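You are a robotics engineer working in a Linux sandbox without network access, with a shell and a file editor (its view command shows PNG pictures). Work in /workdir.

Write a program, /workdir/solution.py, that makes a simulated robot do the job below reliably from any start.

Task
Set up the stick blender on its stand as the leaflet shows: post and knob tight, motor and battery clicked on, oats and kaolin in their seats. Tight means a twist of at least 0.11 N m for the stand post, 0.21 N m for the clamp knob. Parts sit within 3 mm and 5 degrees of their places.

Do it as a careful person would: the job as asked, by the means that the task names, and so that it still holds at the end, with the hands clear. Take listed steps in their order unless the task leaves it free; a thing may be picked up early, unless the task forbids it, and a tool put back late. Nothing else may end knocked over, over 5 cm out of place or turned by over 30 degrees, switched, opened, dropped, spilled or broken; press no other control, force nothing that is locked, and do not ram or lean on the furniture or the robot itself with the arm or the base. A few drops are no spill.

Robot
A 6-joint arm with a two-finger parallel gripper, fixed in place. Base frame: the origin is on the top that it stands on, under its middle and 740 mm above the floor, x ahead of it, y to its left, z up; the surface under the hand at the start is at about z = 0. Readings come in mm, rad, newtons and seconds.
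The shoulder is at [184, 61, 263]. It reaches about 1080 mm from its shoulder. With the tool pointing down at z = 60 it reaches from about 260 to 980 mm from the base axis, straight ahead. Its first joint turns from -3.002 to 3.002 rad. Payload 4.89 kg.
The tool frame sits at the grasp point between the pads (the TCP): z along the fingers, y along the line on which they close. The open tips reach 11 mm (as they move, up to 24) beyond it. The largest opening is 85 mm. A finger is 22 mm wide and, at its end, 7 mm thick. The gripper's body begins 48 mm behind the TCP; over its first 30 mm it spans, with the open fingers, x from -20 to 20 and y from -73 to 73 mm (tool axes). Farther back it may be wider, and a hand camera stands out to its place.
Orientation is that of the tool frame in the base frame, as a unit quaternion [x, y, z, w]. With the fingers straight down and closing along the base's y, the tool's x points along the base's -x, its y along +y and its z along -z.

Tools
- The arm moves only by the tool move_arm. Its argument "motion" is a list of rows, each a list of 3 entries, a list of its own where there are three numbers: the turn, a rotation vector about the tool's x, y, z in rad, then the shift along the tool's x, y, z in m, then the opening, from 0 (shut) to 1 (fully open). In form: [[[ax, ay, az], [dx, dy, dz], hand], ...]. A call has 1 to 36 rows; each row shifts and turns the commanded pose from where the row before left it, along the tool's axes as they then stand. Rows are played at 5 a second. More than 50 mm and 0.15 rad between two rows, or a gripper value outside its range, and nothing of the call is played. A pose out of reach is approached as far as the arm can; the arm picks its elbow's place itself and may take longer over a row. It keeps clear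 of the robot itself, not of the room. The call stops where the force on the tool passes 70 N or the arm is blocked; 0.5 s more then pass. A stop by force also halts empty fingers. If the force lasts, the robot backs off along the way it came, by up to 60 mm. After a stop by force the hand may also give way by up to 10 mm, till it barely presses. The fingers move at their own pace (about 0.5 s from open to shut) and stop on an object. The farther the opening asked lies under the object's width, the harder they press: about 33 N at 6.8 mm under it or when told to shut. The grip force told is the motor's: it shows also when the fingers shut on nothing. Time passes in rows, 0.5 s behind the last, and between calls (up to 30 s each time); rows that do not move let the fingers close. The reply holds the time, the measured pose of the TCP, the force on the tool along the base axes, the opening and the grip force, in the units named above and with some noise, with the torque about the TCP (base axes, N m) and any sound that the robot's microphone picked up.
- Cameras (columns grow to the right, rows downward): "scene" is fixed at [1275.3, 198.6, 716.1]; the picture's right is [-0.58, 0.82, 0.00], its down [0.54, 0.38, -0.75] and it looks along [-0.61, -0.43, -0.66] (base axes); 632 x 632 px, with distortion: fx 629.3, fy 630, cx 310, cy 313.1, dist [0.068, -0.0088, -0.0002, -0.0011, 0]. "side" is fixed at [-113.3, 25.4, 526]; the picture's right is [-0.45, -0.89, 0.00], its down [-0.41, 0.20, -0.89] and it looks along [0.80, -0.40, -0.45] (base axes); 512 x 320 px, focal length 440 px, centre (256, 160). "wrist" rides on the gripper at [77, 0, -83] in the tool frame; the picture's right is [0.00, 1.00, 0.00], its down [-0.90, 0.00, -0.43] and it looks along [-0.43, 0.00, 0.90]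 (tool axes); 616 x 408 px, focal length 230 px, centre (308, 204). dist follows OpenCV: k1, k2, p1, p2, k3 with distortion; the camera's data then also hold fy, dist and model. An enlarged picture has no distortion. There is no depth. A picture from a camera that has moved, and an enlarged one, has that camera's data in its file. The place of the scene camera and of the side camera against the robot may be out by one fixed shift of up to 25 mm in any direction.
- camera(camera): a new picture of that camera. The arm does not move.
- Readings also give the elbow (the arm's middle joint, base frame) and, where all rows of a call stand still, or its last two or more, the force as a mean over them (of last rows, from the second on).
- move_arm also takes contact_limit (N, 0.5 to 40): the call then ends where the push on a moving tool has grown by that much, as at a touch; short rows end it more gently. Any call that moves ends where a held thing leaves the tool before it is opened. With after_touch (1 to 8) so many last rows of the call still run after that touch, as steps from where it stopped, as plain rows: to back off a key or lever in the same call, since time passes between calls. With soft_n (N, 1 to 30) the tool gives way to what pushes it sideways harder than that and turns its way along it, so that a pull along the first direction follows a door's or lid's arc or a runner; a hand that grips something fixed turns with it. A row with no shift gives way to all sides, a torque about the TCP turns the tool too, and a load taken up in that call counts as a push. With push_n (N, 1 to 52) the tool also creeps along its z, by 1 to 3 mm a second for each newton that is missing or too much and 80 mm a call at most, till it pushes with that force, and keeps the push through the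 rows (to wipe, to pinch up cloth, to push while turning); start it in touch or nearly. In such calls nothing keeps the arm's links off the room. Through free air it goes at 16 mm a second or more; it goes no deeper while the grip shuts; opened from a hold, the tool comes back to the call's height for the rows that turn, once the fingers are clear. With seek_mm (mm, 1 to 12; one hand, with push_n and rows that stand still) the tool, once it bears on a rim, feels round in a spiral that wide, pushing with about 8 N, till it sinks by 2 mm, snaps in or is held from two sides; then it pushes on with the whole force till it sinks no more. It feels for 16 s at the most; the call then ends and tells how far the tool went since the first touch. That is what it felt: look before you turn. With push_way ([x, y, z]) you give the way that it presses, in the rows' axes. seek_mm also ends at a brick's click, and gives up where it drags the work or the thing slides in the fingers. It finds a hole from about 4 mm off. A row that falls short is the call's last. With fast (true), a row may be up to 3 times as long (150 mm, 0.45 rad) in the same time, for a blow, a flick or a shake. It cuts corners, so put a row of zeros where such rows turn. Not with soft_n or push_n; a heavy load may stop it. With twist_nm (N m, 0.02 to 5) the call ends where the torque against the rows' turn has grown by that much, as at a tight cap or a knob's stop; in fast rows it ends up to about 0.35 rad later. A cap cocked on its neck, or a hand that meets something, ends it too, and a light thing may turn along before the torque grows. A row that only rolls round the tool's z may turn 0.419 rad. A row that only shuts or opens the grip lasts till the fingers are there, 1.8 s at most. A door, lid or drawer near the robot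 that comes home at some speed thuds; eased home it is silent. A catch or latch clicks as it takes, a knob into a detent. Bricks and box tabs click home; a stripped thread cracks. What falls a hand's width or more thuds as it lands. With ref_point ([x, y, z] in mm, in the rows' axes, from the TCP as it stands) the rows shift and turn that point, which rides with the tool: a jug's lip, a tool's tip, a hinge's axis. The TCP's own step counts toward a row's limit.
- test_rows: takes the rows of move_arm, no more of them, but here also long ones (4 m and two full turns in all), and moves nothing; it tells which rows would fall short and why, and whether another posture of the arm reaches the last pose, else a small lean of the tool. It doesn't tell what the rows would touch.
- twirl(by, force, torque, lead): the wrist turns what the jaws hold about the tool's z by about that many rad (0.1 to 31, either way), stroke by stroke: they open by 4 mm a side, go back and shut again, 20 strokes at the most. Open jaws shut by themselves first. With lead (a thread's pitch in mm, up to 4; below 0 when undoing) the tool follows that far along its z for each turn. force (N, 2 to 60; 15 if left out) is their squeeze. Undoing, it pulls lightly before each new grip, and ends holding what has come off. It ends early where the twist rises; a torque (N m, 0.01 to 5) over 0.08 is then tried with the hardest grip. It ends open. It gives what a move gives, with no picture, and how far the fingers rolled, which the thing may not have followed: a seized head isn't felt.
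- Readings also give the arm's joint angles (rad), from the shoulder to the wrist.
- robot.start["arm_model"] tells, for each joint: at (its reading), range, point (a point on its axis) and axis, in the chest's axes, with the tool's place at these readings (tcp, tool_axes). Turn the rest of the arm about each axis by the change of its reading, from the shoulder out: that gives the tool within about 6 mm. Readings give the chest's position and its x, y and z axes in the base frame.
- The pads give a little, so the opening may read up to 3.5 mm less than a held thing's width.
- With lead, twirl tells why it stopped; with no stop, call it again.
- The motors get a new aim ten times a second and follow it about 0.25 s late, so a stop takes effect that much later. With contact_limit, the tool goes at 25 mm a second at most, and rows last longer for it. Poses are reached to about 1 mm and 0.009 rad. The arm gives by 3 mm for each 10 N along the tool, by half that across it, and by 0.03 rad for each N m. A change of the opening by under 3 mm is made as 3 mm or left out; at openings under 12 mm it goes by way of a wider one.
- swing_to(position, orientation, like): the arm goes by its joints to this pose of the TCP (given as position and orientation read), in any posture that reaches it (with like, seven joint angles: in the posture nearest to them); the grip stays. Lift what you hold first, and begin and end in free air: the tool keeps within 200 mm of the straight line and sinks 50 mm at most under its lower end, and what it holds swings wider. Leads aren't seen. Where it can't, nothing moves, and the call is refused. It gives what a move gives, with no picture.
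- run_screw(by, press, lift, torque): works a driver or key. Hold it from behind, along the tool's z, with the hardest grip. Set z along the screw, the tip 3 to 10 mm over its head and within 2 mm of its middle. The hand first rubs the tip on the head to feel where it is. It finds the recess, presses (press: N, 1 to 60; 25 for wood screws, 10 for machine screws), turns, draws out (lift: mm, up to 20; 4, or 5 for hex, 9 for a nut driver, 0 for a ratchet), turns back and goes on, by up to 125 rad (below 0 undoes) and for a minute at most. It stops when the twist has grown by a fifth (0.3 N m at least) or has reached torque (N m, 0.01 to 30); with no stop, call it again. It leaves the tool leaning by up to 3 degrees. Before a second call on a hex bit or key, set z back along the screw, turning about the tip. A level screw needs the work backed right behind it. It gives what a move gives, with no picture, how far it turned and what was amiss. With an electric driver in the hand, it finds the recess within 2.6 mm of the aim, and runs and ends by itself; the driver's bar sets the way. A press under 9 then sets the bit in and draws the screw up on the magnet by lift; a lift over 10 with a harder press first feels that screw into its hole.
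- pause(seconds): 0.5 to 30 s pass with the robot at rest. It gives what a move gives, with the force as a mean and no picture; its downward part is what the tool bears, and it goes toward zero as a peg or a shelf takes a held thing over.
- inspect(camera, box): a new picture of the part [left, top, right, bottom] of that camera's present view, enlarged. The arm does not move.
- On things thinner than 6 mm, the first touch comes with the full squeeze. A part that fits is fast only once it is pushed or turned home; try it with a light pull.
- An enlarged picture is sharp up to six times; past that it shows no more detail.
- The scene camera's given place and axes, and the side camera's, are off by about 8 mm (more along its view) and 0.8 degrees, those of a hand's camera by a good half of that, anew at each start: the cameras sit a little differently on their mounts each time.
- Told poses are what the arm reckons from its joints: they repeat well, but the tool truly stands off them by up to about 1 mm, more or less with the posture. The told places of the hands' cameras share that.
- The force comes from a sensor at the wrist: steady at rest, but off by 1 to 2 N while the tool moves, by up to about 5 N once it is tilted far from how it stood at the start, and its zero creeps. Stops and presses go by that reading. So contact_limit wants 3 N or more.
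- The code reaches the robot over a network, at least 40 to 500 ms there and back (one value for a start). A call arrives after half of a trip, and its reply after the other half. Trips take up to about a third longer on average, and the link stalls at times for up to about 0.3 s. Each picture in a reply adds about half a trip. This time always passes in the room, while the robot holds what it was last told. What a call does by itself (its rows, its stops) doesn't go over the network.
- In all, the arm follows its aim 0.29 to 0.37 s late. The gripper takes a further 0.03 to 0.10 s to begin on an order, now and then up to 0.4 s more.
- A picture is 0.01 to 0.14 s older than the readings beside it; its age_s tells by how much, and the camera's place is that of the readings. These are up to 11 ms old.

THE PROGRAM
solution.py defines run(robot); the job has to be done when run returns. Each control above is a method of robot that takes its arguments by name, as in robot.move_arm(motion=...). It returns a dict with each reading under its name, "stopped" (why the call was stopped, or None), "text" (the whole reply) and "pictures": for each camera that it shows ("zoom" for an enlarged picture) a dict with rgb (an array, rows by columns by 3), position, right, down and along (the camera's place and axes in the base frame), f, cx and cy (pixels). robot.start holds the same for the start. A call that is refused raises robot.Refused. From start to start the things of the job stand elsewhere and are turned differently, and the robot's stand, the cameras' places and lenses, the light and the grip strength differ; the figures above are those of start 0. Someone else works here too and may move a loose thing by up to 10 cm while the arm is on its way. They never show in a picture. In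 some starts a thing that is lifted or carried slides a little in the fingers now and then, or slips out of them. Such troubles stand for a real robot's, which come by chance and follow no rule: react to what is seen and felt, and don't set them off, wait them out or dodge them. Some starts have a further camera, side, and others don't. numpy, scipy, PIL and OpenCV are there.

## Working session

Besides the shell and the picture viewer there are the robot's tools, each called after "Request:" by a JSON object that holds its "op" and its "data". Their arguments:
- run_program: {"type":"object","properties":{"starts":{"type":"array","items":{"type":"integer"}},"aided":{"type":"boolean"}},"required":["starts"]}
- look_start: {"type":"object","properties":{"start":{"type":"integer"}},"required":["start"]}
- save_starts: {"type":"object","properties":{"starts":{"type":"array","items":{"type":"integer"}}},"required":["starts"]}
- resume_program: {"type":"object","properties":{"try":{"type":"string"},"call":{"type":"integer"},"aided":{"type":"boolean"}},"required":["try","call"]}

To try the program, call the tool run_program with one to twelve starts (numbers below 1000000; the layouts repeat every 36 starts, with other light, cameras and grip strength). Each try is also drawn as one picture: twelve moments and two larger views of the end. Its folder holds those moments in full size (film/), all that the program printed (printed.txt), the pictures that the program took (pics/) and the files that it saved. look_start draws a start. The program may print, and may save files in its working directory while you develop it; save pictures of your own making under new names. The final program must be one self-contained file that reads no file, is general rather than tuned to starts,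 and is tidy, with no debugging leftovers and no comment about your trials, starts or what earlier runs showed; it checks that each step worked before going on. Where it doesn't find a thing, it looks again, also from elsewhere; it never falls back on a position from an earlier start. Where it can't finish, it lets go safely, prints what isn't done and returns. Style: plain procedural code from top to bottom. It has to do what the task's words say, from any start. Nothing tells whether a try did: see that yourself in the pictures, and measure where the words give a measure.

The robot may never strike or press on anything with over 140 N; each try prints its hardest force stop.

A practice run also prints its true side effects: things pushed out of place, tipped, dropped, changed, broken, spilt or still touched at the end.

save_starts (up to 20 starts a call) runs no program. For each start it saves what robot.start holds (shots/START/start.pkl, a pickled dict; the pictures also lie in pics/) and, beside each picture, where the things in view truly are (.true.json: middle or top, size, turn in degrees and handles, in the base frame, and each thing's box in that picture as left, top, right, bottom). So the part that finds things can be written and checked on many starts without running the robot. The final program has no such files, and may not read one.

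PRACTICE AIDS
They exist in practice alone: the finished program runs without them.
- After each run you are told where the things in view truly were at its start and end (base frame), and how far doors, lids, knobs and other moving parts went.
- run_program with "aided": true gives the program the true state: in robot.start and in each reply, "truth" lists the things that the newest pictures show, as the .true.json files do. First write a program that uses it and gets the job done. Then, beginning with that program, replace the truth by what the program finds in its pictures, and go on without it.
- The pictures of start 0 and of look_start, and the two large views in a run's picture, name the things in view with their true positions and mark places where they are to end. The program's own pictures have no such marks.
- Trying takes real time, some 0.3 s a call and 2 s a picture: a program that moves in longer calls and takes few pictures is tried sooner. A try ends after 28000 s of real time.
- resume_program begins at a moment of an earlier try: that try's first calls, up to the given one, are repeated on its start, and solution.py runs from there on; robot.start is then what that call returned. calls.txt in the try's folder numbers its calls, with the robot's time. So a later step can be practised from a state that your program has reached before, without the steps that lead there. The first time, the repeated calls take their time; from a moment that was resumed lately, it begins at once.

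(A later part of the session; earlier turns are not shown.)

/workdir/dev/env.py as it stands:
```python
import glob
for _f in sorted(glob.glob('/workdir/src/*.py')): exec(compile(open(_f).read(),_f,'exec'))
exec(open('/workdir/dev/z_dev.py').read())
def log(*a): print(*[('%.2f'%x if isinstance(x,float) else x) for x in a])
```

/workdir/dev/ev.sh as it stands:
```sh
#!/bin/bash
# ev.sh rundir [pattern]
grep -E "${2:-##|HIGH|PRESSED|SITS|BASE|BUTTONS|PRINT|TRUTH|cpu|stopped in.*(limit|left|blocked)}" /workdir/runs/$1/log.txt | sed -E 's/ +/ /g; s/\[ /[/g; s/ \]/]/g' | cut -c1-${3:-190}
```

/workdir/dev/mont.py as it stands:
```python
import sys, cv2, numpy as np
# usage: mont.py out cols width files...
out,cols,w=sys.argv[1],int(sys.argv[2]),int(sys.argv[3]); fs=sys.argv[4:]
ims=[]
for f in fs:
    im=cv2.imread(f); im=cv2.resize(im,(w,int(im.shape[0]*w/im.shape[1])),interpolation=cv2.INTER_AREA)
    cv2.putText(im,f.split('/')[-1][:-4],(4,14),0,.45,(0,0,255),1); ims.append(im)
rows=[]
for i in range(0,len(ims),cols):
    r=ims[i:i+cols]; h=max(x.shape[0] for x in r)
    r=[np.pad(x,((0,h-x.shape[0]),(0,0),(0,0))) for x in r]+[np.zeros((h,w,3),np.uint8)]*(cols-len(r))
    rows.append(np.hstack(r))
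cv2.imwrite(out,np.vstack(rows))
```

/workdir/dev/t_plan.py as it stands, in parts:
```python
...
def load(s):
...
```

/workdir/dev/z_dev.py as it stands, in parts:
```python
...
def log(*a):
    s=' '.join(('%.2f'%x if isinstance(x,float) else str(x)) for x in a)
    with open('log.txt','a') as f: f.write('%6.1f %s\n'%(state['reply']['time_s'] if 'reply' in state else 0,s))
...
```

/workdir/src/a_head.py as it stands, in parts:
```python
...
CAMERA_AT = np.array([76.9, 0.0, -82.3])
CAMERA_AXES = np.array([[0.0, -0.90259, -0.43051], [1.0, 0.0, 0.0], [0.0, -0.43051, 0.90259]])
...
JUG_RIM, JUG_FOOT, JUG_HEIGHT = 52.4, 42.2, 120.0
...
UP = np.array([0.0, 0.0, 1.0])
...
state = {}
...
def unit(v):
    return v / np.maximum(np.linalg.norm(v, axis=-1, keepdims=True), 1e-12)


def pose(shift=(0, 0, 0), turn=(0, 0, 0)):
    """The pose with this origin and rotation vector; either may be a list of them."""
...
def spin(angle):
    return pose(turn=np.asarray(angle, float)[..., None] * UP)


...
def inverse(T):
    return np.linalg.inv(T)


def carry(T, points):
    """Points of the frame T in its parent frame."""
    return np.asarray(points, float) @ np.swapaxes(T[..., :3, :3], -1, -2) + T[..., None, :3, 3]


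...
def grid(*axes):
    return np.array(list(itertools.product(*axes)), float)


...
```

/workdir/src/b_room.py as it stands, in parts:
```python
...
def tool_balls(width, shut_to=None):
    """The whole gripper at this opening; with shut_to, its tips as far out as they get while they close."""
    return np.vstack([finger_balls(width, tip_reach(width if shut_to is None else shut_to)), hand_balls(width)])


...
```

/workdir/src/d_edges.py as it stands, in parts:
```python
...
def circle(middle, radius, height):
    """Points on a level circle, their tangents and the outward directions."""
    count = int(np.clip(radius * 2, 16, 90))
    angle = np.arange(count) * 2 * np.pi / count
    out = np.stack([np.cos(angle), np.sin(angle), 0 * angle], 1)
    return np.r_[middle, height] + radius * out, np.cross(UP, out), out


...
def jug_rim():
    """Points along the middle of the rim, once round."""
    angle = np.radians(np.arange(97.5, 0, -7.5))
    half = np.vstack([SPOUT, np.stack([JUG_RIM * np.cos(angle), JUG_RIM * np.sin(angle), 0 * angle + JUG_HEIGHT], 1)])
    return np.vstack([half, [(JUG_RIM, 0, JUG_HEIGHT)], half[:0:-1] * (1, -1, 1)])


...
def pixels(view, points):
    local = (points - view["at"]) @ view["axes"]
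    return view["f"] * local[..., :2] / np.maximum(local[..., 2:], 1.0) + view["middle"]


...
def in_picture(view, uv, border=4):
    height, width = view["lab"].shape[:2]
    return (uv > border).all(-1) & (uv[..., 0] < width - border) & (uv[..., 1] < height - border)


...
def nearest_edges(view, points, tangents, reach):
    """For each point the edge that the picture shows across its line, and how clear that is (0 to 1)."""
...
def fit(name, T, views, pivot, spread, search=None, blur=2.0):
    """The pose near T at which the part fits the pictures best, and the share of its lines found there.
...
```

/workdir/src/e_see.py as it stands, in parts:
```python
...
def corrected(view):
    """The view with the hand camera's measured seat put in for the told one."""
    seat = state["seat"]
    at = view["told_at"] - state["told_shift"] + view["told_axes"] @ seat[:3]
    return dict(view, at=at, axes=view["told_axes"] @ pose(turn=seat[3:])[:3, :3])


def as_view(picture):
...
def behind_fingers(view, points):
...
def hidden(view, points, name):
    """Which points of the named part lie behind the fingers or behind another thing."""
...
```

```bash
cd /workdir; dev/ev.sh 016_start1 | grep -v PRESSED | head -30; dev/ev.sh 016_start2 | grep -v "##"
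```

```text
 111.4 ## do_step post
 120.3 ## search_for post
 148.2 ## search_for post
 184.1 TRUTH post [522. -310. 13. -30. 92.] -> [522. -310. 13. -49. 92.]
 204.1 HIGH post 0.49
 241.9 HIGH post 3.15
 245.1 TRUTH base [805. -249. 15. 95. 0.] -> [805. -248. 15. 95. 0.]
 245.1 TRUTH post [751. -311. 108. 141. 0.] -> [751. -311. 104. -56. 0.]
 309.9 TRUTH post [751. -311. 104. -56. 0.] -> [751. -311. 104. 149. 0.]
 344.2 SITS post True [-0.07 0.03 0.17] [-0.15 -0.14 -135.] pose [751.05 -310.62 16.17] truth [751. -311. 104. 149. 0.]
 344.2 ## do_step jug
 358.9 TRUTH jug [1025. -381. 60. -83. 0.] -> [1023. -384. 60. -85. 0.]
 360.3 TRUTH jug [1023. -384. 60. -85. 0.] -> [1027. -388. 61. -92. 1.]
 379.5 HIGH jug 0.26
 399.7 TRUTH jug [775. 22. 60. -29. 0.] -> [776. 22. 60. -28. 0.]
 427.1 HIGH jug 0.34
 427.1 TRUTH jug [836. -308. 76. 96. 1.] -> [836. -307. 76. 96. 0.]
 437.7 SITS jug False [1.09 -0.13 2.36] [-0.03 0.87 0.43] pose [835.76 -301.74 18.36] truth [836. -307. 76. 96. 0.]
 445.1 SITS jug False [1.49 -1.11 1.65] [-0.61 0.6 1.33] pose [836.7 -301.25 17.65] truth [836. -307. 76. 96. 0.]
 454.5 SITS jug False [1.31 -0.69 1.6] [-0.29 0.74 1.15] pose [836.3 -301.47 17.6] truth [836. -307. 76. 96. 0.]
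 454.5 PRINT the jug does not sit in its place; trying again
 454.5 ## recover jug
 474.1 TRUTH jug [836. -307. 76. 96. 0.] -> [837. -307. 76. 96. 0.]
 490.5 HIGH jug 2.04
 513.2 TRUTH jug [838. -310. 76. 92. 1.] -> [837. -310. 76. 91. 0.]
 522.7 SITS jug False [-0.43 -1.11 2.2] [0.44 0.39 -2.58] pose [836.87 -303.17 18.2] truth [837. -310. 76. 91. 0.]
 528.7 SITS jug False [-0.99 -1.24 1.74] [0.46 0.59 -4.23] pose [837.05 -303.71 17.74] truth [837. -310. 76. 91. 0.]
 537.1 SITS jug False [-1.22 -1.46 1.64] [0.26 0.68 -4.15] pose [837.29 -303.92 17.64] truth [837. -310. 76. 91. 0.]
 537.1 PRINT the jug does not sit in its place; trying again
 537.1 ## recover jug
 137.8 TRUTH post [374. -144. 13. 154. 92.] -> [375. -144. 13. 168. 92.]
 156.8 HIGH post 0.53
 156.8 TRUTH post [796. 1. 14. -160. 92.] -> [796. -1. 13. -105. 92.]
 176.8 move<grasp [789.8 -1.4 68.4] F [-0.04, 1.38, -1.43] T [-0.23, -0.14, -0.14] w 9.60 stopped in row 6: the held thing left the tool; the commanded pose is now t 
 176.8 PRINT the post slipped in the fingers; trying again
 213.9 TRUTH post [796. 2. 13. 121. 92.] -> [796. 1. 13. 115. 92.]
 238.1 HIGH post -0.08
 258.7 TRUTH post [279. -521. 88. 34. 0.] -> [279. -520. 88. 34. 0.]
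 278.8 HIGH post 3.62
 281.8 TRUTH post [655. -399. 108. 61. 0.] -> [655. -399. 104. -135. 0.]
 343.8 TRUTH post [655. -399. 104. -135. 0.] -> [655. -399. 104. 70. 0.]
 377.4 SITS post True [0.05 0.35 -1.07] [-0.13 -0.04 60.] pose [654.37 -399.61 14.93] truth [655. -399. 104. 70. 0.]
 412.0 HIGH jug 2.29
 414.7 PRESSED (8,) {} [659.82 -315.4 17.81] False
 417.4 PRESSED (8,) {'soft_n': 2} [659.71 -315.57 17.91] False
 434.5 PRESSED (8,) {'seek_mm': 3} [654.12 -316.05 17.64] False
 436.4 PRINT the jug does not go down to its seat; trying again
 451.2 HIGH jug 1.96
 453.9 PRESSED (8,) {} [658.99 -314.9 17.85] False
 456.6 PRESSED (8,) {'soft_n': 2} [658.93 -315.12 17.74] False
 473.7 PRESSED (8,) {'seek_mm': 3} [656.49 -312.32 17.53] False
 473.7 TRUTH jug [664. -313. 76. 173. 1.] -> [664. -313. 76. 173. 0.]
 483.0 SITS jug True [-0.14 -1.86 1.55] [-0.28 0.88 -0.88] pose [658.74 -312.51 17.55] truth [664. -313. 76. 173. 0.]
 523.7 HIGH shaft 1.11
 523.7 TRUTH shaft [660. -314. 110. 126. 0.] -> [660. -315. 110. 126. 0.]
 533.3 BASE moved [599.13 -337.7 0.] 177.21
 533.3 SITS shaft True [-1.67 -0.36 -0.38] [-0.19 -0.15 165.04] pose [659.57 -315.25 19.62] truth [660. -315. 110. 126. 0.]
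 549.7 TRUTH lid [377. -411. 17. 178. 0.] -> [378. -410. 17. 178. 0.]
 572.8 HIGH lid 0.77
 581.9 BASE moved [599.67 -336.77 0.] 177.26
 581.9 SITS lid True [-0.4 0.2 0.22] [-0.02 0.05 -150.04] pose [658.79 -314.78 130.22] truth [659. -314. 147. -155. 0.]
 600.1 TRUTH holder [348. -221. 7. 95. 0.] -> [348. -222. 7. 95. 0.]
 620.2 HIGH holder 0.74
 629.3 SITS holder True [-1.71 0.67 -0.79] [-0.04 0.17 -1.39] pose [660.08 -315.31 163.41] truth [658. -351. 171. 176. 0.]
 664.7 HIGH knob 7.92
 667.7 TRUTH knob [655. -399. 196. -97. 0.] -> [655. -399. 193. 68. 0.]
 732.9 TRUTH holder [658. -351. 171. 176. 0.] -> [657. -351. 171. 176. 0.]
 732.9 TRUTH knob [655. -399. 193. 68. 0.] -> [655. -399. 190. -128. 0.]
 799.1 TRUTH jug [664. -313. 76. 173. 0.] -> [666. -315. 76. 172. 0.]
 799.1 TRUTH shaft [660. -315. 110. 125. 0.] -> [665. -315. 111. 122. 1.]
 799.1 TRUTH lid [659. -314. 147. -155. 0.] -> [666. -314. 147. -160. 0.]
 799.1 TRUTH holder [657. -351. 171. 176. 0.] -> [661. -352. 171. 171. 0.]
 799.1 TRUTH post [655. -399. 104. 70. 0.] -> [655. -399. 104. 66. 0.]
 799.1 TRUTH knob [655. -399. 190. -128. 0.] -> [655. -399. 189. -129. 0.]
 845.3 BASE moved [598.8 -337.14 0.] 177.09
 845.3 SITS knob True [-1.02 0.15 -0.24] [-0.12 -0.55 135.16] pose [654.29 -400.19 178.26] truth [655. -399. 189. -129. 0.]
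 863.5 TRUTH motor [922. -86. 23. 30. 90.] -> [922. -84. 23. 120. 90.]
 881.5 HIGH motor 0.74
 881.5 TRUTH motor [709. -106. 23. 59. 90.] -> [711. -103. 23. 60. 90.]
 910.0 travel<hover [699.3 -99. 277.3] F [-0.2, 2.0, -1.7] T [-0.38, -0.27, -0.26] w 33.60 stopped in row 20: the held thing left the tool; the commanded pose is now heard: thud
 910.0 PRINT the arm was stopped on its way; trying again
 943.1 TRUTH motor [623. -67. 23. 67. 90.] -> [623. -68. 23. 68. 90.]
 964.2 HIGH motor 0.65
 964.2 TRUTH motor [701. -100. 58. -100. 0.] -> [701. -101. 58. -100. 0.]
 973.3 BUTTONS 168.55 [701. -101. 58. -100. 0.]
 986.8 TRUTH motor [701. -101. 58. -100. 0.] -> [701. -100. 58. -100. 0.]
1002.6 TRUTH shaft [665. -315. 111. 122. 1.] -> [665. -315. 110. 122. 0.]
1002.6 TRUTH lid [666. -314. 147. -160. 0.] -> [666. -315. 147. -160. 0.]
1002.6 TRUTH knob [655. -399. 189. -129. 0.] -> [655. -399. 189. -127. 0.]
1005.1 HIGH motor 11.37
1008.2 PRESSED (12, 10) {} [664.18 -316.29 188.07] False
1008.2 TRUTH shaft [665. -315. 110. 122. 0.] -> [664. -316. 110. 123. 0.]
1008.2 TRUTH lid [666. -315. 147. -160. 0.] -> [665. -315. 147. -160. 0.]
1008.2 TRUTH holder [661. -352. 171. 172. 0.] -> [660. -352. 171. 173. 0.]
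1008.2 TRUTH knob [655. -399. 189. -127. 0.] -> [654. -399. 189. -127. 0.]
1011.4 PRESSED (22, 10) {} [664.22 -316.18 186.87] True
1013.3 PRESSED (22, 4) {} [664.22 -316.18 186.87] False
1013.3 TRUTH shaft [664. -316. 110. 123. 0.] -> [664. -315. 110. 123. 0.]
1013.3 TRUTH knob [654. -399. 189. -127. 0.] -> [655. -399. 189. -127. 0.]
1015.6 PRESSED (2, 6) {} [664.14 -316.21 187.16] False
1015.6 TRUTH shaft [664. -315. 110. 123. 0.] -> [665. -315. 110. 123. 0.]
1015.6 TRUTH motor [664. -316. 244. 179. 0.] -> [665. -315. 244. 179. 0.]
1025.0 BASE moved [599.41 -337.84 0.] 177.15
1025.0 SITS motor False [-0.3 -6.06 -0.18] [0.27 0.1 -0.05] pose [664.22 -316.35 185.82] truth [665. -315. 244. 179. 0.]
1031.4 SITS motor False [-0.17 -6.02 -0.4] [0.33 0.05 -0.05] pose [664.19 -316.21 185.6] truth [665. -315. 244. 179. 0.]
1039.0 BASE moved [598.83 -336.94 0.] 177.36
1039.0 SITS motor False [-1.18 -6.72 -0.64] [0.36 0.01 -0.26] pose [664.19 -316.11 185.36] truth [665. -315. 244. 179. 0.]
1039.0 PRINT the motor does not sit in its place; trying again
1049.7 BUTTONS 87.22 [665. -315. 244. 179. 0.]
1063.7 TRUTH shaft [665. -315. 110. 123. 0.] -> [664. -315. 110. 123. 0.]
1063.7 TRUTH motor [665. -315. 244. 179. 0.] -> [664. -315. 244. 179. 0.]
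1065.4 TRUTH shaft [664. -315. 110. 123. 0.] -> [664. -315. 149. 123. 0.]
1067.5 TRUTH shaft [664. -315. 149. 123. 0.] -> [664. -315. 139. 123. 0.]
1074.7 TRUTH shaft [664. -315. 139. 123. 0.] -> [664. -315. 125. 123. 0.]
1076.6 TRUTH shaft [664. -315. 125. 123. 0.] -> [665. -316. 110. 123. 0.]
1081.2 HIGH motor 1.28
1084.3 PRESSED (12, 10) {} [664.59 -315.77 187.08] False
1087.4 PRESSED (22, 10) {} [664.99 -316.17 186.98] False
1090.5 PRESSED (32, 10) {} [665.09 -316.47 186.88] False
1090.5 TRUTH shaft [665. -316. 110. 123. 0.] -> [664. -315. 110. 123. 0.]
1092.8 PRESSED (2, 6) {} [663.99 -315.43 187.39] False
1092.8 TRUTH shaft [664. -315. 110. 123. 0.] -> [664. -314. 110. 123. 0.]
1092.8 TRUTH motor [664. -316. 244. 179. 0.] -> [664. -315. 244. 179. 0.]
1102.2 BASE moved [599.33 -337.98 0.] 177.16
1102.2 SITS motor False [0.4 -5.51 -0.54] [0.33 0.07 0.19] pose [663.61 -315.73 185.46] truth [664. -315. 244. 179. 0.]
1108.3 SITS motor False [0.75 -5.52 -0.68] [0.4 -0.03 0.19] pose [663.64 -315.39 185.32] truth [664. -315. 244. 179. 0.]
1114.9 BASE moved [598.82 -337.1 0.] 177.38
1114.9 SITS motor False [-0.28 -6.11 -0.72] [0.41 -0.08 -0.02] pose [663.59 -315.32 185.28] truth [664. -315. 244. 179. 0.]
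1114.9 PRINT the motor does not sit in its place; trying again
1126.3 BUTTONS 87.19 [664. -315. 244. 179. 0.]
1139.9 TRUTH shaft [664. -314. 110. 123. 0.] -> [664. -315. 110. 123. 0.]
1141.7 TRUTH shaft [664. -315. 110. 123. 0.] -> [663. -314. 150. 123. 0.]
1143.8 TRUTH shaft [663. -314. 150. 123. 0.] -> [663. -316. 139. 123. 0.]
1150.1 TRUTH shaft [663. -316. 139. 123. 0.] -> [664. -316. 125. 123. 0.]
1150.1 TRUTH post [655. -399. 104. 67. 0.] -> [654. -399. 104. 67. 0.]
1150.1 TRUTH knob [655. -399. 189. -127. 0.] -> [654. -399. 189. -127. 0.]
1152.0 TRUTH shaft [664. -316. 125. 123. 0.] -> [664. -315. 110. 123. 0.]
1152.0 TRUTH post [654. -399. 104. 67. 0.] -> [655. -399. 104. 67. 0.]
1152.0 TRUTH knob [654. -399. 189. -127. 0.] -> [655. -399. 189. -127. 0.]
1156.6 HIGH motor 1.46
1156.6 TRUTH shaft [664. -315. 110. 123. 0.] -> [664. -316. 110. 123. 0.]
1159.7 PRESSED (12, 10) {} [664.4 -316.13 187.26] False
1159.7 TRUTH shaft [664. -316. 110. 123. 0.] -> [665. -316. 110. 123. 0.]
1162.8 PRESSED (22, 10) {} [664.57 -316.4 187.26] False
1165.9 PRESSED (32, 10) {} [664.77 -316.83 187.06] False
1165.9 TRUTH shaft [665. -316. 110. 123. 0.] -> [664. -315. 110. 123. 1.]
1168.2 PRESSED (2, 6) {} [664.27 -316.3 187.66] False
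1168.2 TRUTH shaft [664. -315. 110. 123. 1.] -> [664. -314. 110. 123. 0.]
1168.2 TRUTH motor [664. -316. 244. 179. 1.] -> [664. -314. 244. 179. 0.]
1177.7 BASE moved [599.39 -338.14 0.] 177.13
1177.7 SITS motor False [0.67 -5.59 -0.44] [0.38 0.16 0.25] pose [663.78 -315.67 185.56] truth [664. -314. 244. 179. 0.]
1183.5 SITS motor False [0.93 -5.56 -0.74] [0.47 0.07 0.25] pose [663.76 -315.41 185.26] truth [664. -314. 244. 179. 0.]
1189.7 BASE moved [598.6 -337.28 0.] 177.34
1189.7 SITS motor False [-0.11 -6.33 -0.64] [0.45 -0. 0.04] pose [663.62 -315.38 185.36] truth [664. -314. 244. 179. 0.]
1189.7 PRINT the motor does not sit in its place; trying again
1199.0 BUTTONS 87.29 [664. -314. 244. 179. 0.]
1212.4 TRUTH knob [655. -399. 189. -127. 0.] -> [654. -399. 189. -127. 0.]
1212.4 TRUTH motor [664. -314. 244. 179. 0.] -> [664. -315. 244. 179. 0.]
1214.1 TRUTH shaft [664. -314. 110. 123. 0.] -> [664. -315. 150. 123. 0.]
1214.1 TRUTH knob [654. -399. 189. -127. 0.] -> [655. -399. 189. -127. 0.]
1216.2 TRUTH shaft [664. -315. 150. 123. 0.] -> [665. -315. 139. 124. 0.]
1222.8 TRUTH shaft [665. -315. 139. 124. 0.] -> [665. -315. 125. 124. 0.]
1224.7 TRUTH shaft [665. -315. 125. 124. 0.] -> [665. -315. 110. 124. 0.]
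1229.2 HIGH motor 1.76
1229.2 TRUTH shaft [665. -315. 110. 124. 0.] -> [665. -316. 110. 124. 0.]
1232.3 PRESSED (12, 10) {} [664.46 -316.07 187.45] False
1235.4 PRESSED (22, 10) {} [664.81 -316.29 187.25] False
1238.5 PRESSED (32, 10) {} [665.22 -316.64 186.86] False
1238.5 TRUTH shaft [665. -316. 110. 124. 0.] -> [664. -315. 110. 124. 0.]
1240.8 PRESSED (2, 6) {} [664.24 -315.94 187.66] False
1240.8 TRUTH shaft [664. -315. 110. 124. 0.] -> [664. -314. 110. 124. 0.]
1240.8 TRUTH motor [664. -316. 244. 180. 0.] -> [664. -314. 244. 180. 0.]
1250.4 BASE moved [599.24 -337.98 0.] 177.15
1250.4 SITS motor False [0.82 -5.7 -0.65] [0.32 0.12 0.19] pose [663.74 -315.34 185.35] truth [664. -314. 244. 180. 0.]
1256.8 SITS motor False [1.14 -5.72 -0.82] [0.37 0.02 0.19] pose [663.78 -315.01 185.18] truth [664. -314. 244. 180. 0.]
1263.6 BASE moved [598.81 -337.07 0.] 177.44
1263.6 SITS motor False [-0. -6.21 -0.76] [0.37 -0.06 -0.1] pose [663.68 -314.95 185.24] truth [664. -314. 244. 180. 0.]
1263.6 PRINT the motor does not sit in its place; trying again
1269.7 PRINT Stopped: the motor could not be put on
1271.8 PRINT Not done: motor, battery, oats, kaolin
1271.8 cpu 161.13
```

```bash
cd /workdir; dev/ev.sh 016_start3 "TRUTH (post|holder|knob)|screw_on<|SITS|HIGH|##" 170 | head -44 | grep -v "##"; ls runs/016_start1/pics | wc -l; cat runs/016_start1/pics/$(ls runs/016_start1/pics | grep zoom.json | tail -1)
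```

```text
 147.6 TRUTH post [561. -203. 13. -169. 92.] -> [561. -202. 13. -158. 92.]
 168.6 HIGH post 0.05
 168.6 TRUTH post [560. -140. 88. -30. 0.] -> [561. -140. 88. -30. 0.]
 187.5 TRUTH post [561. -140. 88. -30. 0.] -> [560. -140. 88. -31. 0.]
 207.9 HIGH post 3.50
 211.0 TRUTH post [751. -415. 108. -37. 0.] -> [751. -415. 104. 127. 0.]
 271.0 screw_on<put_on [749.7 -415.2 153.7] F [0.26, -0.71, -0.33] T [0.13, 0.02, 0.02] w 33.20 fingers rolled: 16.005 | strokes: 7
 272.6 TRUTH post [751. -415. 104. 127. 0.] -> [751. -415. 104. -30. 0.]
 297.4 screw_on<put_on [749.8 -415.3 152.4] F [0.24, -1.01, -0.57] T [0.17, 0.03, 0.01] w 34.00 the twist at the wrist rose to the torque asked for fingers rolled: 2.461 
 307.3 SITS post True [0.15 0.83 -1.11] [-0.02 -0.05 -30.] pose [750.26 -415.64 14.89] truth [751. -415. 104. -30. 0.]
 344.7 HIGH jug 1.07
 353.8 SITS jug True [-0.82 0.6 0.89] [-0.48 0.49 -1.88] pose [760.1 -331.64 16.89] truth [766. -333. 76. 171. 0.]
 396.4 HIGH shaft 0.35
 406.6 SITS shaft True [-1.38 0.36 -0.24] [-0.22 -0.12 165.] pose [760.68 -331.47 19.76] truth [762. -331. 110. 139. 0.]
 446.7 HIGH lid 0.46
 457.0 SITS lid True [-1.69 1.78 -0.94] [-0.19 0.05 -150.] pose [760.83 -332.91 129.06] truth [762. -333. 147. -159. 0.]
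 497.5 HIGH holder 0.69
 507.0 SITS holder False [-2.25 0.54 -1.33] [0.56 0.52 -1.31] pose [761.53 -331.75 162.87] truth [757. -368. 171. 172. 0.]
 513.5 SITS holder True [-1.98 0.52 -0.96] [0.29 0.13 -1.28] pose [761.26 -331.7 163.24] truth [757. -368. 171. 172. 0.]
 533.8 TRUTH knob [791. -135. 11. 60. 0.] -> [791. -136. 11. 60. 0.]
 552.3 HIGH knob 7.29
 555.4 TRUTH knob [751. -415. 196. -6. 0.] -> [751. -415. 193. 158. 0.]
 621.0 screw_on<put_on [750.3 -415. 209.9] F [-0.21, -0.95, -0.56] T [0.15, -0.05, 0.01] w 48.40 fingers rolled: 16.005 | strokes: 7
 622.5 TRUTH knob [751. -415. 193. 158. 0.] -> [751. -415. 190. -39. 0.]
 686.5 screw_on<put_on [750. -415.2 207.4] F [0.43, -0.61, -0.44] T [0.06, 0.02, 0.0] w 48.40 fingers rolled: 16.005 | strokes: 7
 688.1 TRUTH holder [757. -368. 171. 172. 0.] -> [760. -368. 171. 169. 0.]
 688.1 TRUTH post [751. -415. 104. -30. 0.] -> [751. -415. 104. -34. 0.]
 688.1 TRUTH knob [751. -415. 190. -39. 0.] -> [751. -415. 189. -32. 0.]
 725.5 screw_on<put_on [750. -415.5 207.] F [0.33, -0.79, -0.87] T [0.09, 0.02, 0.0] w 48.80 the twist at the wrist rose to the torque asked for fingers rolled: 5.899 | s
 735.3 SITS knob True [-0.34 0.07 -0.79] [0.14 -0.19 120.] pose [750.22 -415.54 177.71] truth [751. -415. 189. -32. 0.]
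 775.6 HIGH motor 0.82
 814.3 HIGH motor 0.59
 870.2 HIGH motor 1.74
 890.6 SITS motor False [0.41 -6.17 -0.65] [0.26 -0.07 -0.] pose [765.53 -331.24 185.35] truth [766. -332. 244. 173. 0.]
 896.9 SITS motor False [0.42 -6.42 -0.77] [0.17 -0.09 -0.] pose [765.78 -331.26 185.23] truth [766. -332. 244. 173. 0.]
 905.4 SITS motor False [0.34 -6.36 -0.86] [0.19 -0.05 -0.] pose [765.71 -331.33 185.14] truth [766. -332. 244. 173. 0.]
178
{"position": [698.1, 64.6, 236.0], "right": [-0.1595, 0.9824, -0.0974], "down": [0.8944, 0.1855, 0.407], "along": [0.4179, -0.0223, -0.9082], "f": 284.5, "cx": 380.8, "cy": 162.0, "age_s": 0.102}
```

```bash
cd /workdir; dev/ev.sh 016_start1 "(fit|confirm|plan).* post " 170 | head -14; python3 dev/mont.py /tmp/m.jpg 3 500 $(ls runs/016_start1/*post_on_table* | head -3) $(ls runs/016_start1/*jug_measure* | head -3)
```

```text
 111.4 confirm post lying sure 1.61 at [518.85 -307.24 12.74] yaw 150 from [515. -309. 13.27] share/col 0.68 0.74
 111.4 plan post None 0.01
 111.4 plan post pick [527.07 -312.07 28.01] [-0.46 0.27 -0.85] place [592.21 -186.5 93.] [0.43 -0.75 -0.5] 0.24
 120.3 fit on_table post share 0.34 at [443.33 -269.23 15.68] moved [-3.15 -4.54 0.] turn [0. 0. 0.95]
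 138.4 confirm post lying sure 1.63 at [519.04 -307.55 12.74] yaw 150 from [512.48 -300.69 13.27] share/col 0.68 0.79
 138.4 plan post pick [527.27 -312.37 28.01] [-0.46 0.27 -0.85] place [592.21 -186.5 93.] [0.43 -0.75 -0.5] 0.24
 148.2 fit on_table post share 0.33 at [443.52 -268.89 15.68] moved [-3.06 -3.73 0.] turn [-0. -0. 1.01]
 166.2 confirm post lying sure 1.65 at [518.47 -307.66 13.27] yaw 150 from [512.58 -301.15 13.27] share/col 0.70 0.80
 166.2 plan post pick [529.83 -314.32 25.54] [-0.63 0.37 -0.68] place [588.98 -193.64 96.73] [0.61 -0.35 -0.71] 0.30
 176.4 fit on_table post share 0.73 at [445.88 -264.99 16.2] moved [-0.14 0.27 0.] turn [0. -0. -0.05]
 188.0 fit in_hand post share 0.65 at [446.27 -264.42 55.73] moved [-0.09 0.58 0.15] turn [0.19 -0.12 -0.24]
 188.0 fit in_hand post share 0.66 at [446.04 -264.29 55.3] moved [-0.31 0.7 -0.28] turn [-0.14 -0.68 -0.25]
 195.7 fit in_hand post share 0.73 at [599.48 -199.33 39.39] moved [0.06 -0.12 -0.08] turn [-0.16 0.04 -0.16]
 195.7 fit in_hand post share 0.73 at [600.09 -199.66 39.18] moved [0.66 -0.46 -0.29] turn [-0.91 -1.39 -0.06]
```

View /tmp/m.jpg

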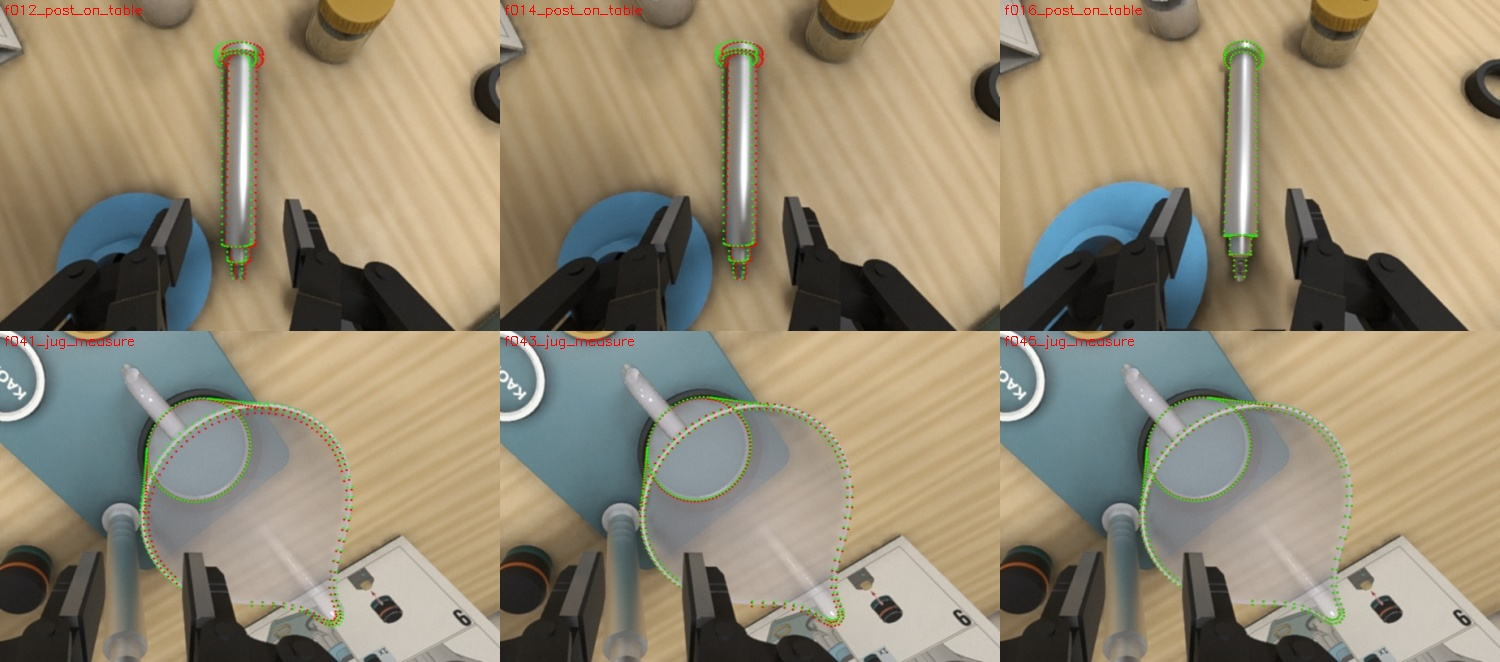

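```bash
cd /workdir; cat > dev/rv.py <<'E'
exec(open('/workdir/dev/env.py').read())
import json,os
def load_run(run):
    d=f'/workdir/runs/{run}/'
    st=pickle.load(open(d+'state.pkl','rb')); state.clear(); state.update(st); state['reply']={'time_s':0,'grip_width':30}; state['held']=None; state['unknown']=False
    times={int(l.split()[0]):float(l.split()[1]) for l in open(d+'calls.txt') if l[0].isdigit()}
    P=[]
    for f in sorted(glob.glob(d+'pics/*.json')):
        n=int(os.path.basename(f).split('_')[0])
        if n and 'true' not in f: P.append((times.get(n,0),f))
    return sorted(P)
def load_view(f,width=30):
    p=json.load(open(f)); p['rgb']=cv2.imread(f[:-5]+'.png')[:,:,::-1].copy()
    view=as_view(p); turned=view['axes']@CAMERA_AXES.T
    view["tool"] = pose(view["at"] - state["told_shift"] - turned @ CAMERA_AT, Rotation.from_matrix(turned).as_rotvec())
    balls = tool_balls(width); balls = balls[(balls[:, 2] > -80) & (balls[:, 0] < 30)]
    view["fingers"] = np.c_[carry(view["tool"], balls[:, :3]), balls[:, 3]]; view['held']=None
    return corrected(view)
E
cat > dev/t_jug.py <<'E'
exec(open('/workdir/dev/rv.py').read())
def model(par,eye):
    R,H,b,fr,fz,sp,sz=par
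    rim=jug_rim().copy(); r=np.hypot(rim[:,0],rim[:,1]); w=np.clip((r-JUG_RIM)/48,0,1)
    rim[:,:2]*=((r+R-JUG_RIM+sp*w)/r)[:,None]; rim[:,2]=H+sz*w
    points = np.vstack([rim, (rim + np.roll(rim, -1, 0)) / 2])
    tangents = unit(np.vstack([np.roll(rim, -1, 0) - np.roll(rim, 1, 0), np.roll(rim, -1, 0) - rim]))
    across = unit(np.cross(tangents, eye - points))
    lines = [(points + side * across, tangents) for side in (-b, b)]
    a=np.arange(80)*2*np.pi/80; out=np.c_[np.cos(a),np.sin(a),0*a]
    lines.append((fr*out+fz*UP,np.cross(UP,out)))
    return tuple(np.concatenate(x) for x in zip(*lines))
for run,t0,t1,xy,yaw in (('016_start1',428,455,(836,-302),96),('016_start1',514,538,(837,-304),91),('016_start2',475,484,(659,-312.5),175),('016_start3',346,355,(760.5,-332),171.5)):
    P=load_run(run); state['poses']={'base':state['poses']['base']}
    V=[load_view(f) for t,f in P if t0<=t<=t1]
    x=np.r_[xy,np.radians(yaw),JUG_RIM,121.5,1.15,JUG_FOOT,1,0,0]
    for reach in (3,2,1.2,.8,.8):
        T=pose((*x[:2],16),(0,0,x[2])); M=[]
        for v in V:
            eye=carry(inverse(T),[v['at']])[0]; p,tg=model(x[3:],eye); W=carry(T,p)
            k=in_picture(v,pixels(v,W))&~hidden(v,W,'jug')
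            M.append((v,eye,k)+nearest_edges(v,W[k],tg[k]@T[:3,:3].T,reach))
        def res(x):
            T=pose((*x[:2],16),(0,0,x[2]))
            return np.concatenate([((pixels(v,carry(T,model(x[3:],eye)[0][k]))-uv)*ac).sum(1)*cl for v,eye,k,uv,ac,cl in M])
        r=least_squares(res,x,loss='cauchy',f_scale=.3*reach,x_scale='jac'); x=r.x
    print(run,len(V),x[:2],np.degrees(x[2]).round(1),'R,H,b,fr,fz,sp,sz',x[3:],'med',np.median(abs(r.fun)).round(2))
E
python3 dev/t_jug.py
```

```text
numpy/_core/fromnumeric.py:3860: RuntimeWarning: Mean of empty slice.
  return _methods._mean(a, axis=axis, dtype=dtype,
numpy/_core/_methods.py:144: RuntimeWarning: invalid value encountered in scalar divide
  ret = ret.dtype.type(ret / rcount)
Traceback (most recent call last):
  File "/workdir/dev/t_jug.py", line 22, in <module>
    M.append((v,eye,k)+nearest_edges(v,W[k],tg[k]@T[:3,:3].T,reach))
                       ~~~~~~~~~~~~~^^^^^^^^^^^^^^^^^^^^^^^^^^^^^^^
  File "/workdir/src/d_edges.py", line 145, in nearest_edges
    offsets = np.arange(-np.ceil(span / step) - 2, np.ceil(span / step) + 3) * step
              ~~~~~~~~~^^^^^^^^^^^^^^^^^^^^^^^^^^^^^^^^^^^^^^^^^^^^^^^^^^^^^
ValueError: arange: cannot compute length
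```

```bash
cd /workdir; sed -i "s/            M.append((v,eye,k)+/            if k.sum()>20: M.append((v,eye,k)+/" dev/t_jug.py; python3 dev/t_jug.py 2>&1 | tail
```

```text
    return np.atleast_1d(self.fun(x))
                         ~~~~~~~~^^^
    return self.f(x, *self.args, **self.kwargs)
           ~~~~~~^^^^^^^^^^^^^^^^^^^^^^^^^^^^^^
  File "/workdir/dev/t_jug.py", line 25, in res
    return np.concatenate([((pixels(v,carry(T,model(x[3:],eye)[0][k]))-uv)*ac).sum(1)*cl for v,eye,k,uv,ac,cl in M])
           ~~~~~~~~~~~~~~^^^^^^^^^^^^^^^^^^^^^^^^^^^^^^^^^^^^^^^^^^^^^^^^^^^^^^^^^^^^^^^^^^^^^^^^^^^^^^^^^^^^^^^^^^^
ValueError: need at least one array to concatenate
```

```bash
cd /workdir; head -3 runs/016_start1/calls.txt; ls runs/016_start1/pics | sed -n '20,24p;100,104p'; python3 - <<'E'
exec(open('/workdir/dev/rv.py').read())
P=load_run('016_start1'); print([(t,os.path.basename(f)) for t,f in P if 420<t<460]); print(state['seat'],state['told_shift'],len(state['fixtures']),state['clutter'])
E
```

```text
1 1.7 s move_arm
2 8.3 s move_arm
3 8.5 s camera
019_zoom.png
022_zoom.json
022_zoom.png
024_zoom.json
024_zoom.png
148_zoom.png
152_zoom.json
152_zoom.png
158_zoom.json
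158_zoom.png
[(427.1, '152_zoom.json'), (437.7, '158_zoom.json'), (438.4, '160_zoom.json')]
[ 6.57  0.89 -8.52 -0.01 -0.   -0.01] [-0.32 -0.74 -0.04] 5 []
```

```bash
cd /workdir; python3 - <<'E'
s=open('dev/t_jug.py').read()
s=s[:s.index('for run,t0')]+'''
import re
G=[]
for run in ('016_start0','016_start1','016_start2','016_start3','015_start20','015_start84'):
    P=load_run(run); state['poses']={}
    for l in open(f'/workdir/runs/{run}/log.txt'):
        m=re.match(r' *([\\d.]+) +(fit on_table|confirm|SITS) jug.*?(?: at|pose) \\[([^]]*)\\]',l)
        if not m: continue
        t=float(m[1]); xyz=np.array(m[3].split(),float); z=16 if xyz[2]>8 else 0
        for tt,f in P:
            if t-1.5<tt<t+(4 if m[2]!='SITS' else 1):
                v=load_view(f,30 if m[2]!='confirm' else 85); T=pose((*xyz[:2],z))
                T,sh=max((fit('jug',T@spin(a),[v],T,(3,3,0,0,0,.5),grid([0],[0],[0],[0],[0],np.radians(np.arange(-30,30,2.))),blur=2) for a in np.radians(np.arange(0,360,60))),key=lambda r:r[1])
                if sh>.35: G.append((v,T)); 
pickle.dump(G,open('/tmp/G.pkl','wb')); print(len(G),[round(np.linalg.norm(v['at']-T[:3,3]-120*UP)) for v,T in G])
x=np.r_[JUG_RIM,121.5,1.15,JUG_FOOT,1,0,0,np.zeros(3*len(G))]
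def TT(i,x): return G[i][1]@pose((*x[7+3*i:9+3*i],0),(0,0,x[9+3*i]))
for reach in (3,2,1.2,.8,.8):
    M=[]
    for i,(v,_) in enumerate(G):
        T=TT(i,x); eye=carry(inverse(T),[v['at']])[0]; p,tg=model(x[:7],eye); W=carry(T,p)
        k=in_picture(v,pixels(v,W))&~behind_fingers(v,W)
        M.append((v,eye,k)+nearest_edges(v,W[k],tg[k]@T[:3,:3].T,reach))
    def res(x): return np.concatenate([((pixels(v,carry(TT(i,x),model(x[:7],eye)[0][k]))-uv)*ac).sum(1)*cl for i,(v,eye,k,uv,ac,cl) in enumerate(M)])
    r=least_squares(res,x,loss='cauchy',f_scale=.3*reach,x_scale='jac',max_nfev=8); x=r.x
    print('R,H,b,fr,fz,sp,sz',x[:7],'med',np.median(abs(r.fun)).round(2))
pickle.dump([(G[i][0],TT(i,x)) for i in range(len(G))],open('/tmp/G.pkl','wb'))
'''
open('dev/t_jug.py','w').write(s)
E
python3 dev/t_jug.py 2>&1 | tail
```

```text
8 [250, 251, 256, 256, 280, 195, 409, 194]
R,H,b,fr,fz,sp,sz [ 52.73 121.84   0.92  42.3    1.    -0.07  -0.82] med 0.57
R,H,b,fr,fz,sp,sz [ 52.95 122.02   0.8   42.36   1.02  -0.12  -1.08] med 0.37
R,H,b,fr,fz,sp,sz [ 53.39 120.7    0.81  42.81  -1.44   0.38  -1.35] med 0.28
R,H,b,fr,fz,sp,sz [ 53.39 120.7    0.81  42.81  -1.44   0.38  -1.35] med 0.23
R,H,b,fr,fz,sp,sz [ 53.39 120.7    0.81  42.81  -1.44   0.38  -1.35] med 0.23
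```

```bash
cd /workdir; python3 - <<'E'
exec(open('/workdir/dev/rv.py').read())
G=pickle.load(open('/tmp/G.pkl','rb')); out=[]
for i in (5,7,4):
    v,T=G[i]; im=cv2.resize(v['rgb'][:,:,::-1],None,fx=2,fy=2,interpolation=cv2.INTER_CUBIC)
    for u in pixels(v,carry(T,jug_rim()+(0,0,1.5))): cv2.circle(im,(int((u[0]+.5)*2*8-4),int((u[1]+.5)*2*8-4)),10,(0,0,255),-1,cv2.LINE_AA,3)
    uv=pixels(v,carry(T,np.vstack([jug_rim(),circle((0,0),43,0)[0]])))*2; lo=np.maximum(uv.min(0)-30,0).astype(int); hi=(uv.max(0)+30).astype(int)
    c=im[lo[1]:hi[1],lo[0]:hi[0]]; s=640/max(c.shape[:2]); c=cv2.resize(c,None,fx=s,fy=s); out.append(np.pad(c,((0,641-c.shape[0]),(0,641-c.shape[1]),(0,0))))
cv2.imwrite('/tmp/m.jpg',np.hstack(out))
E
```

```text
(no output)
```

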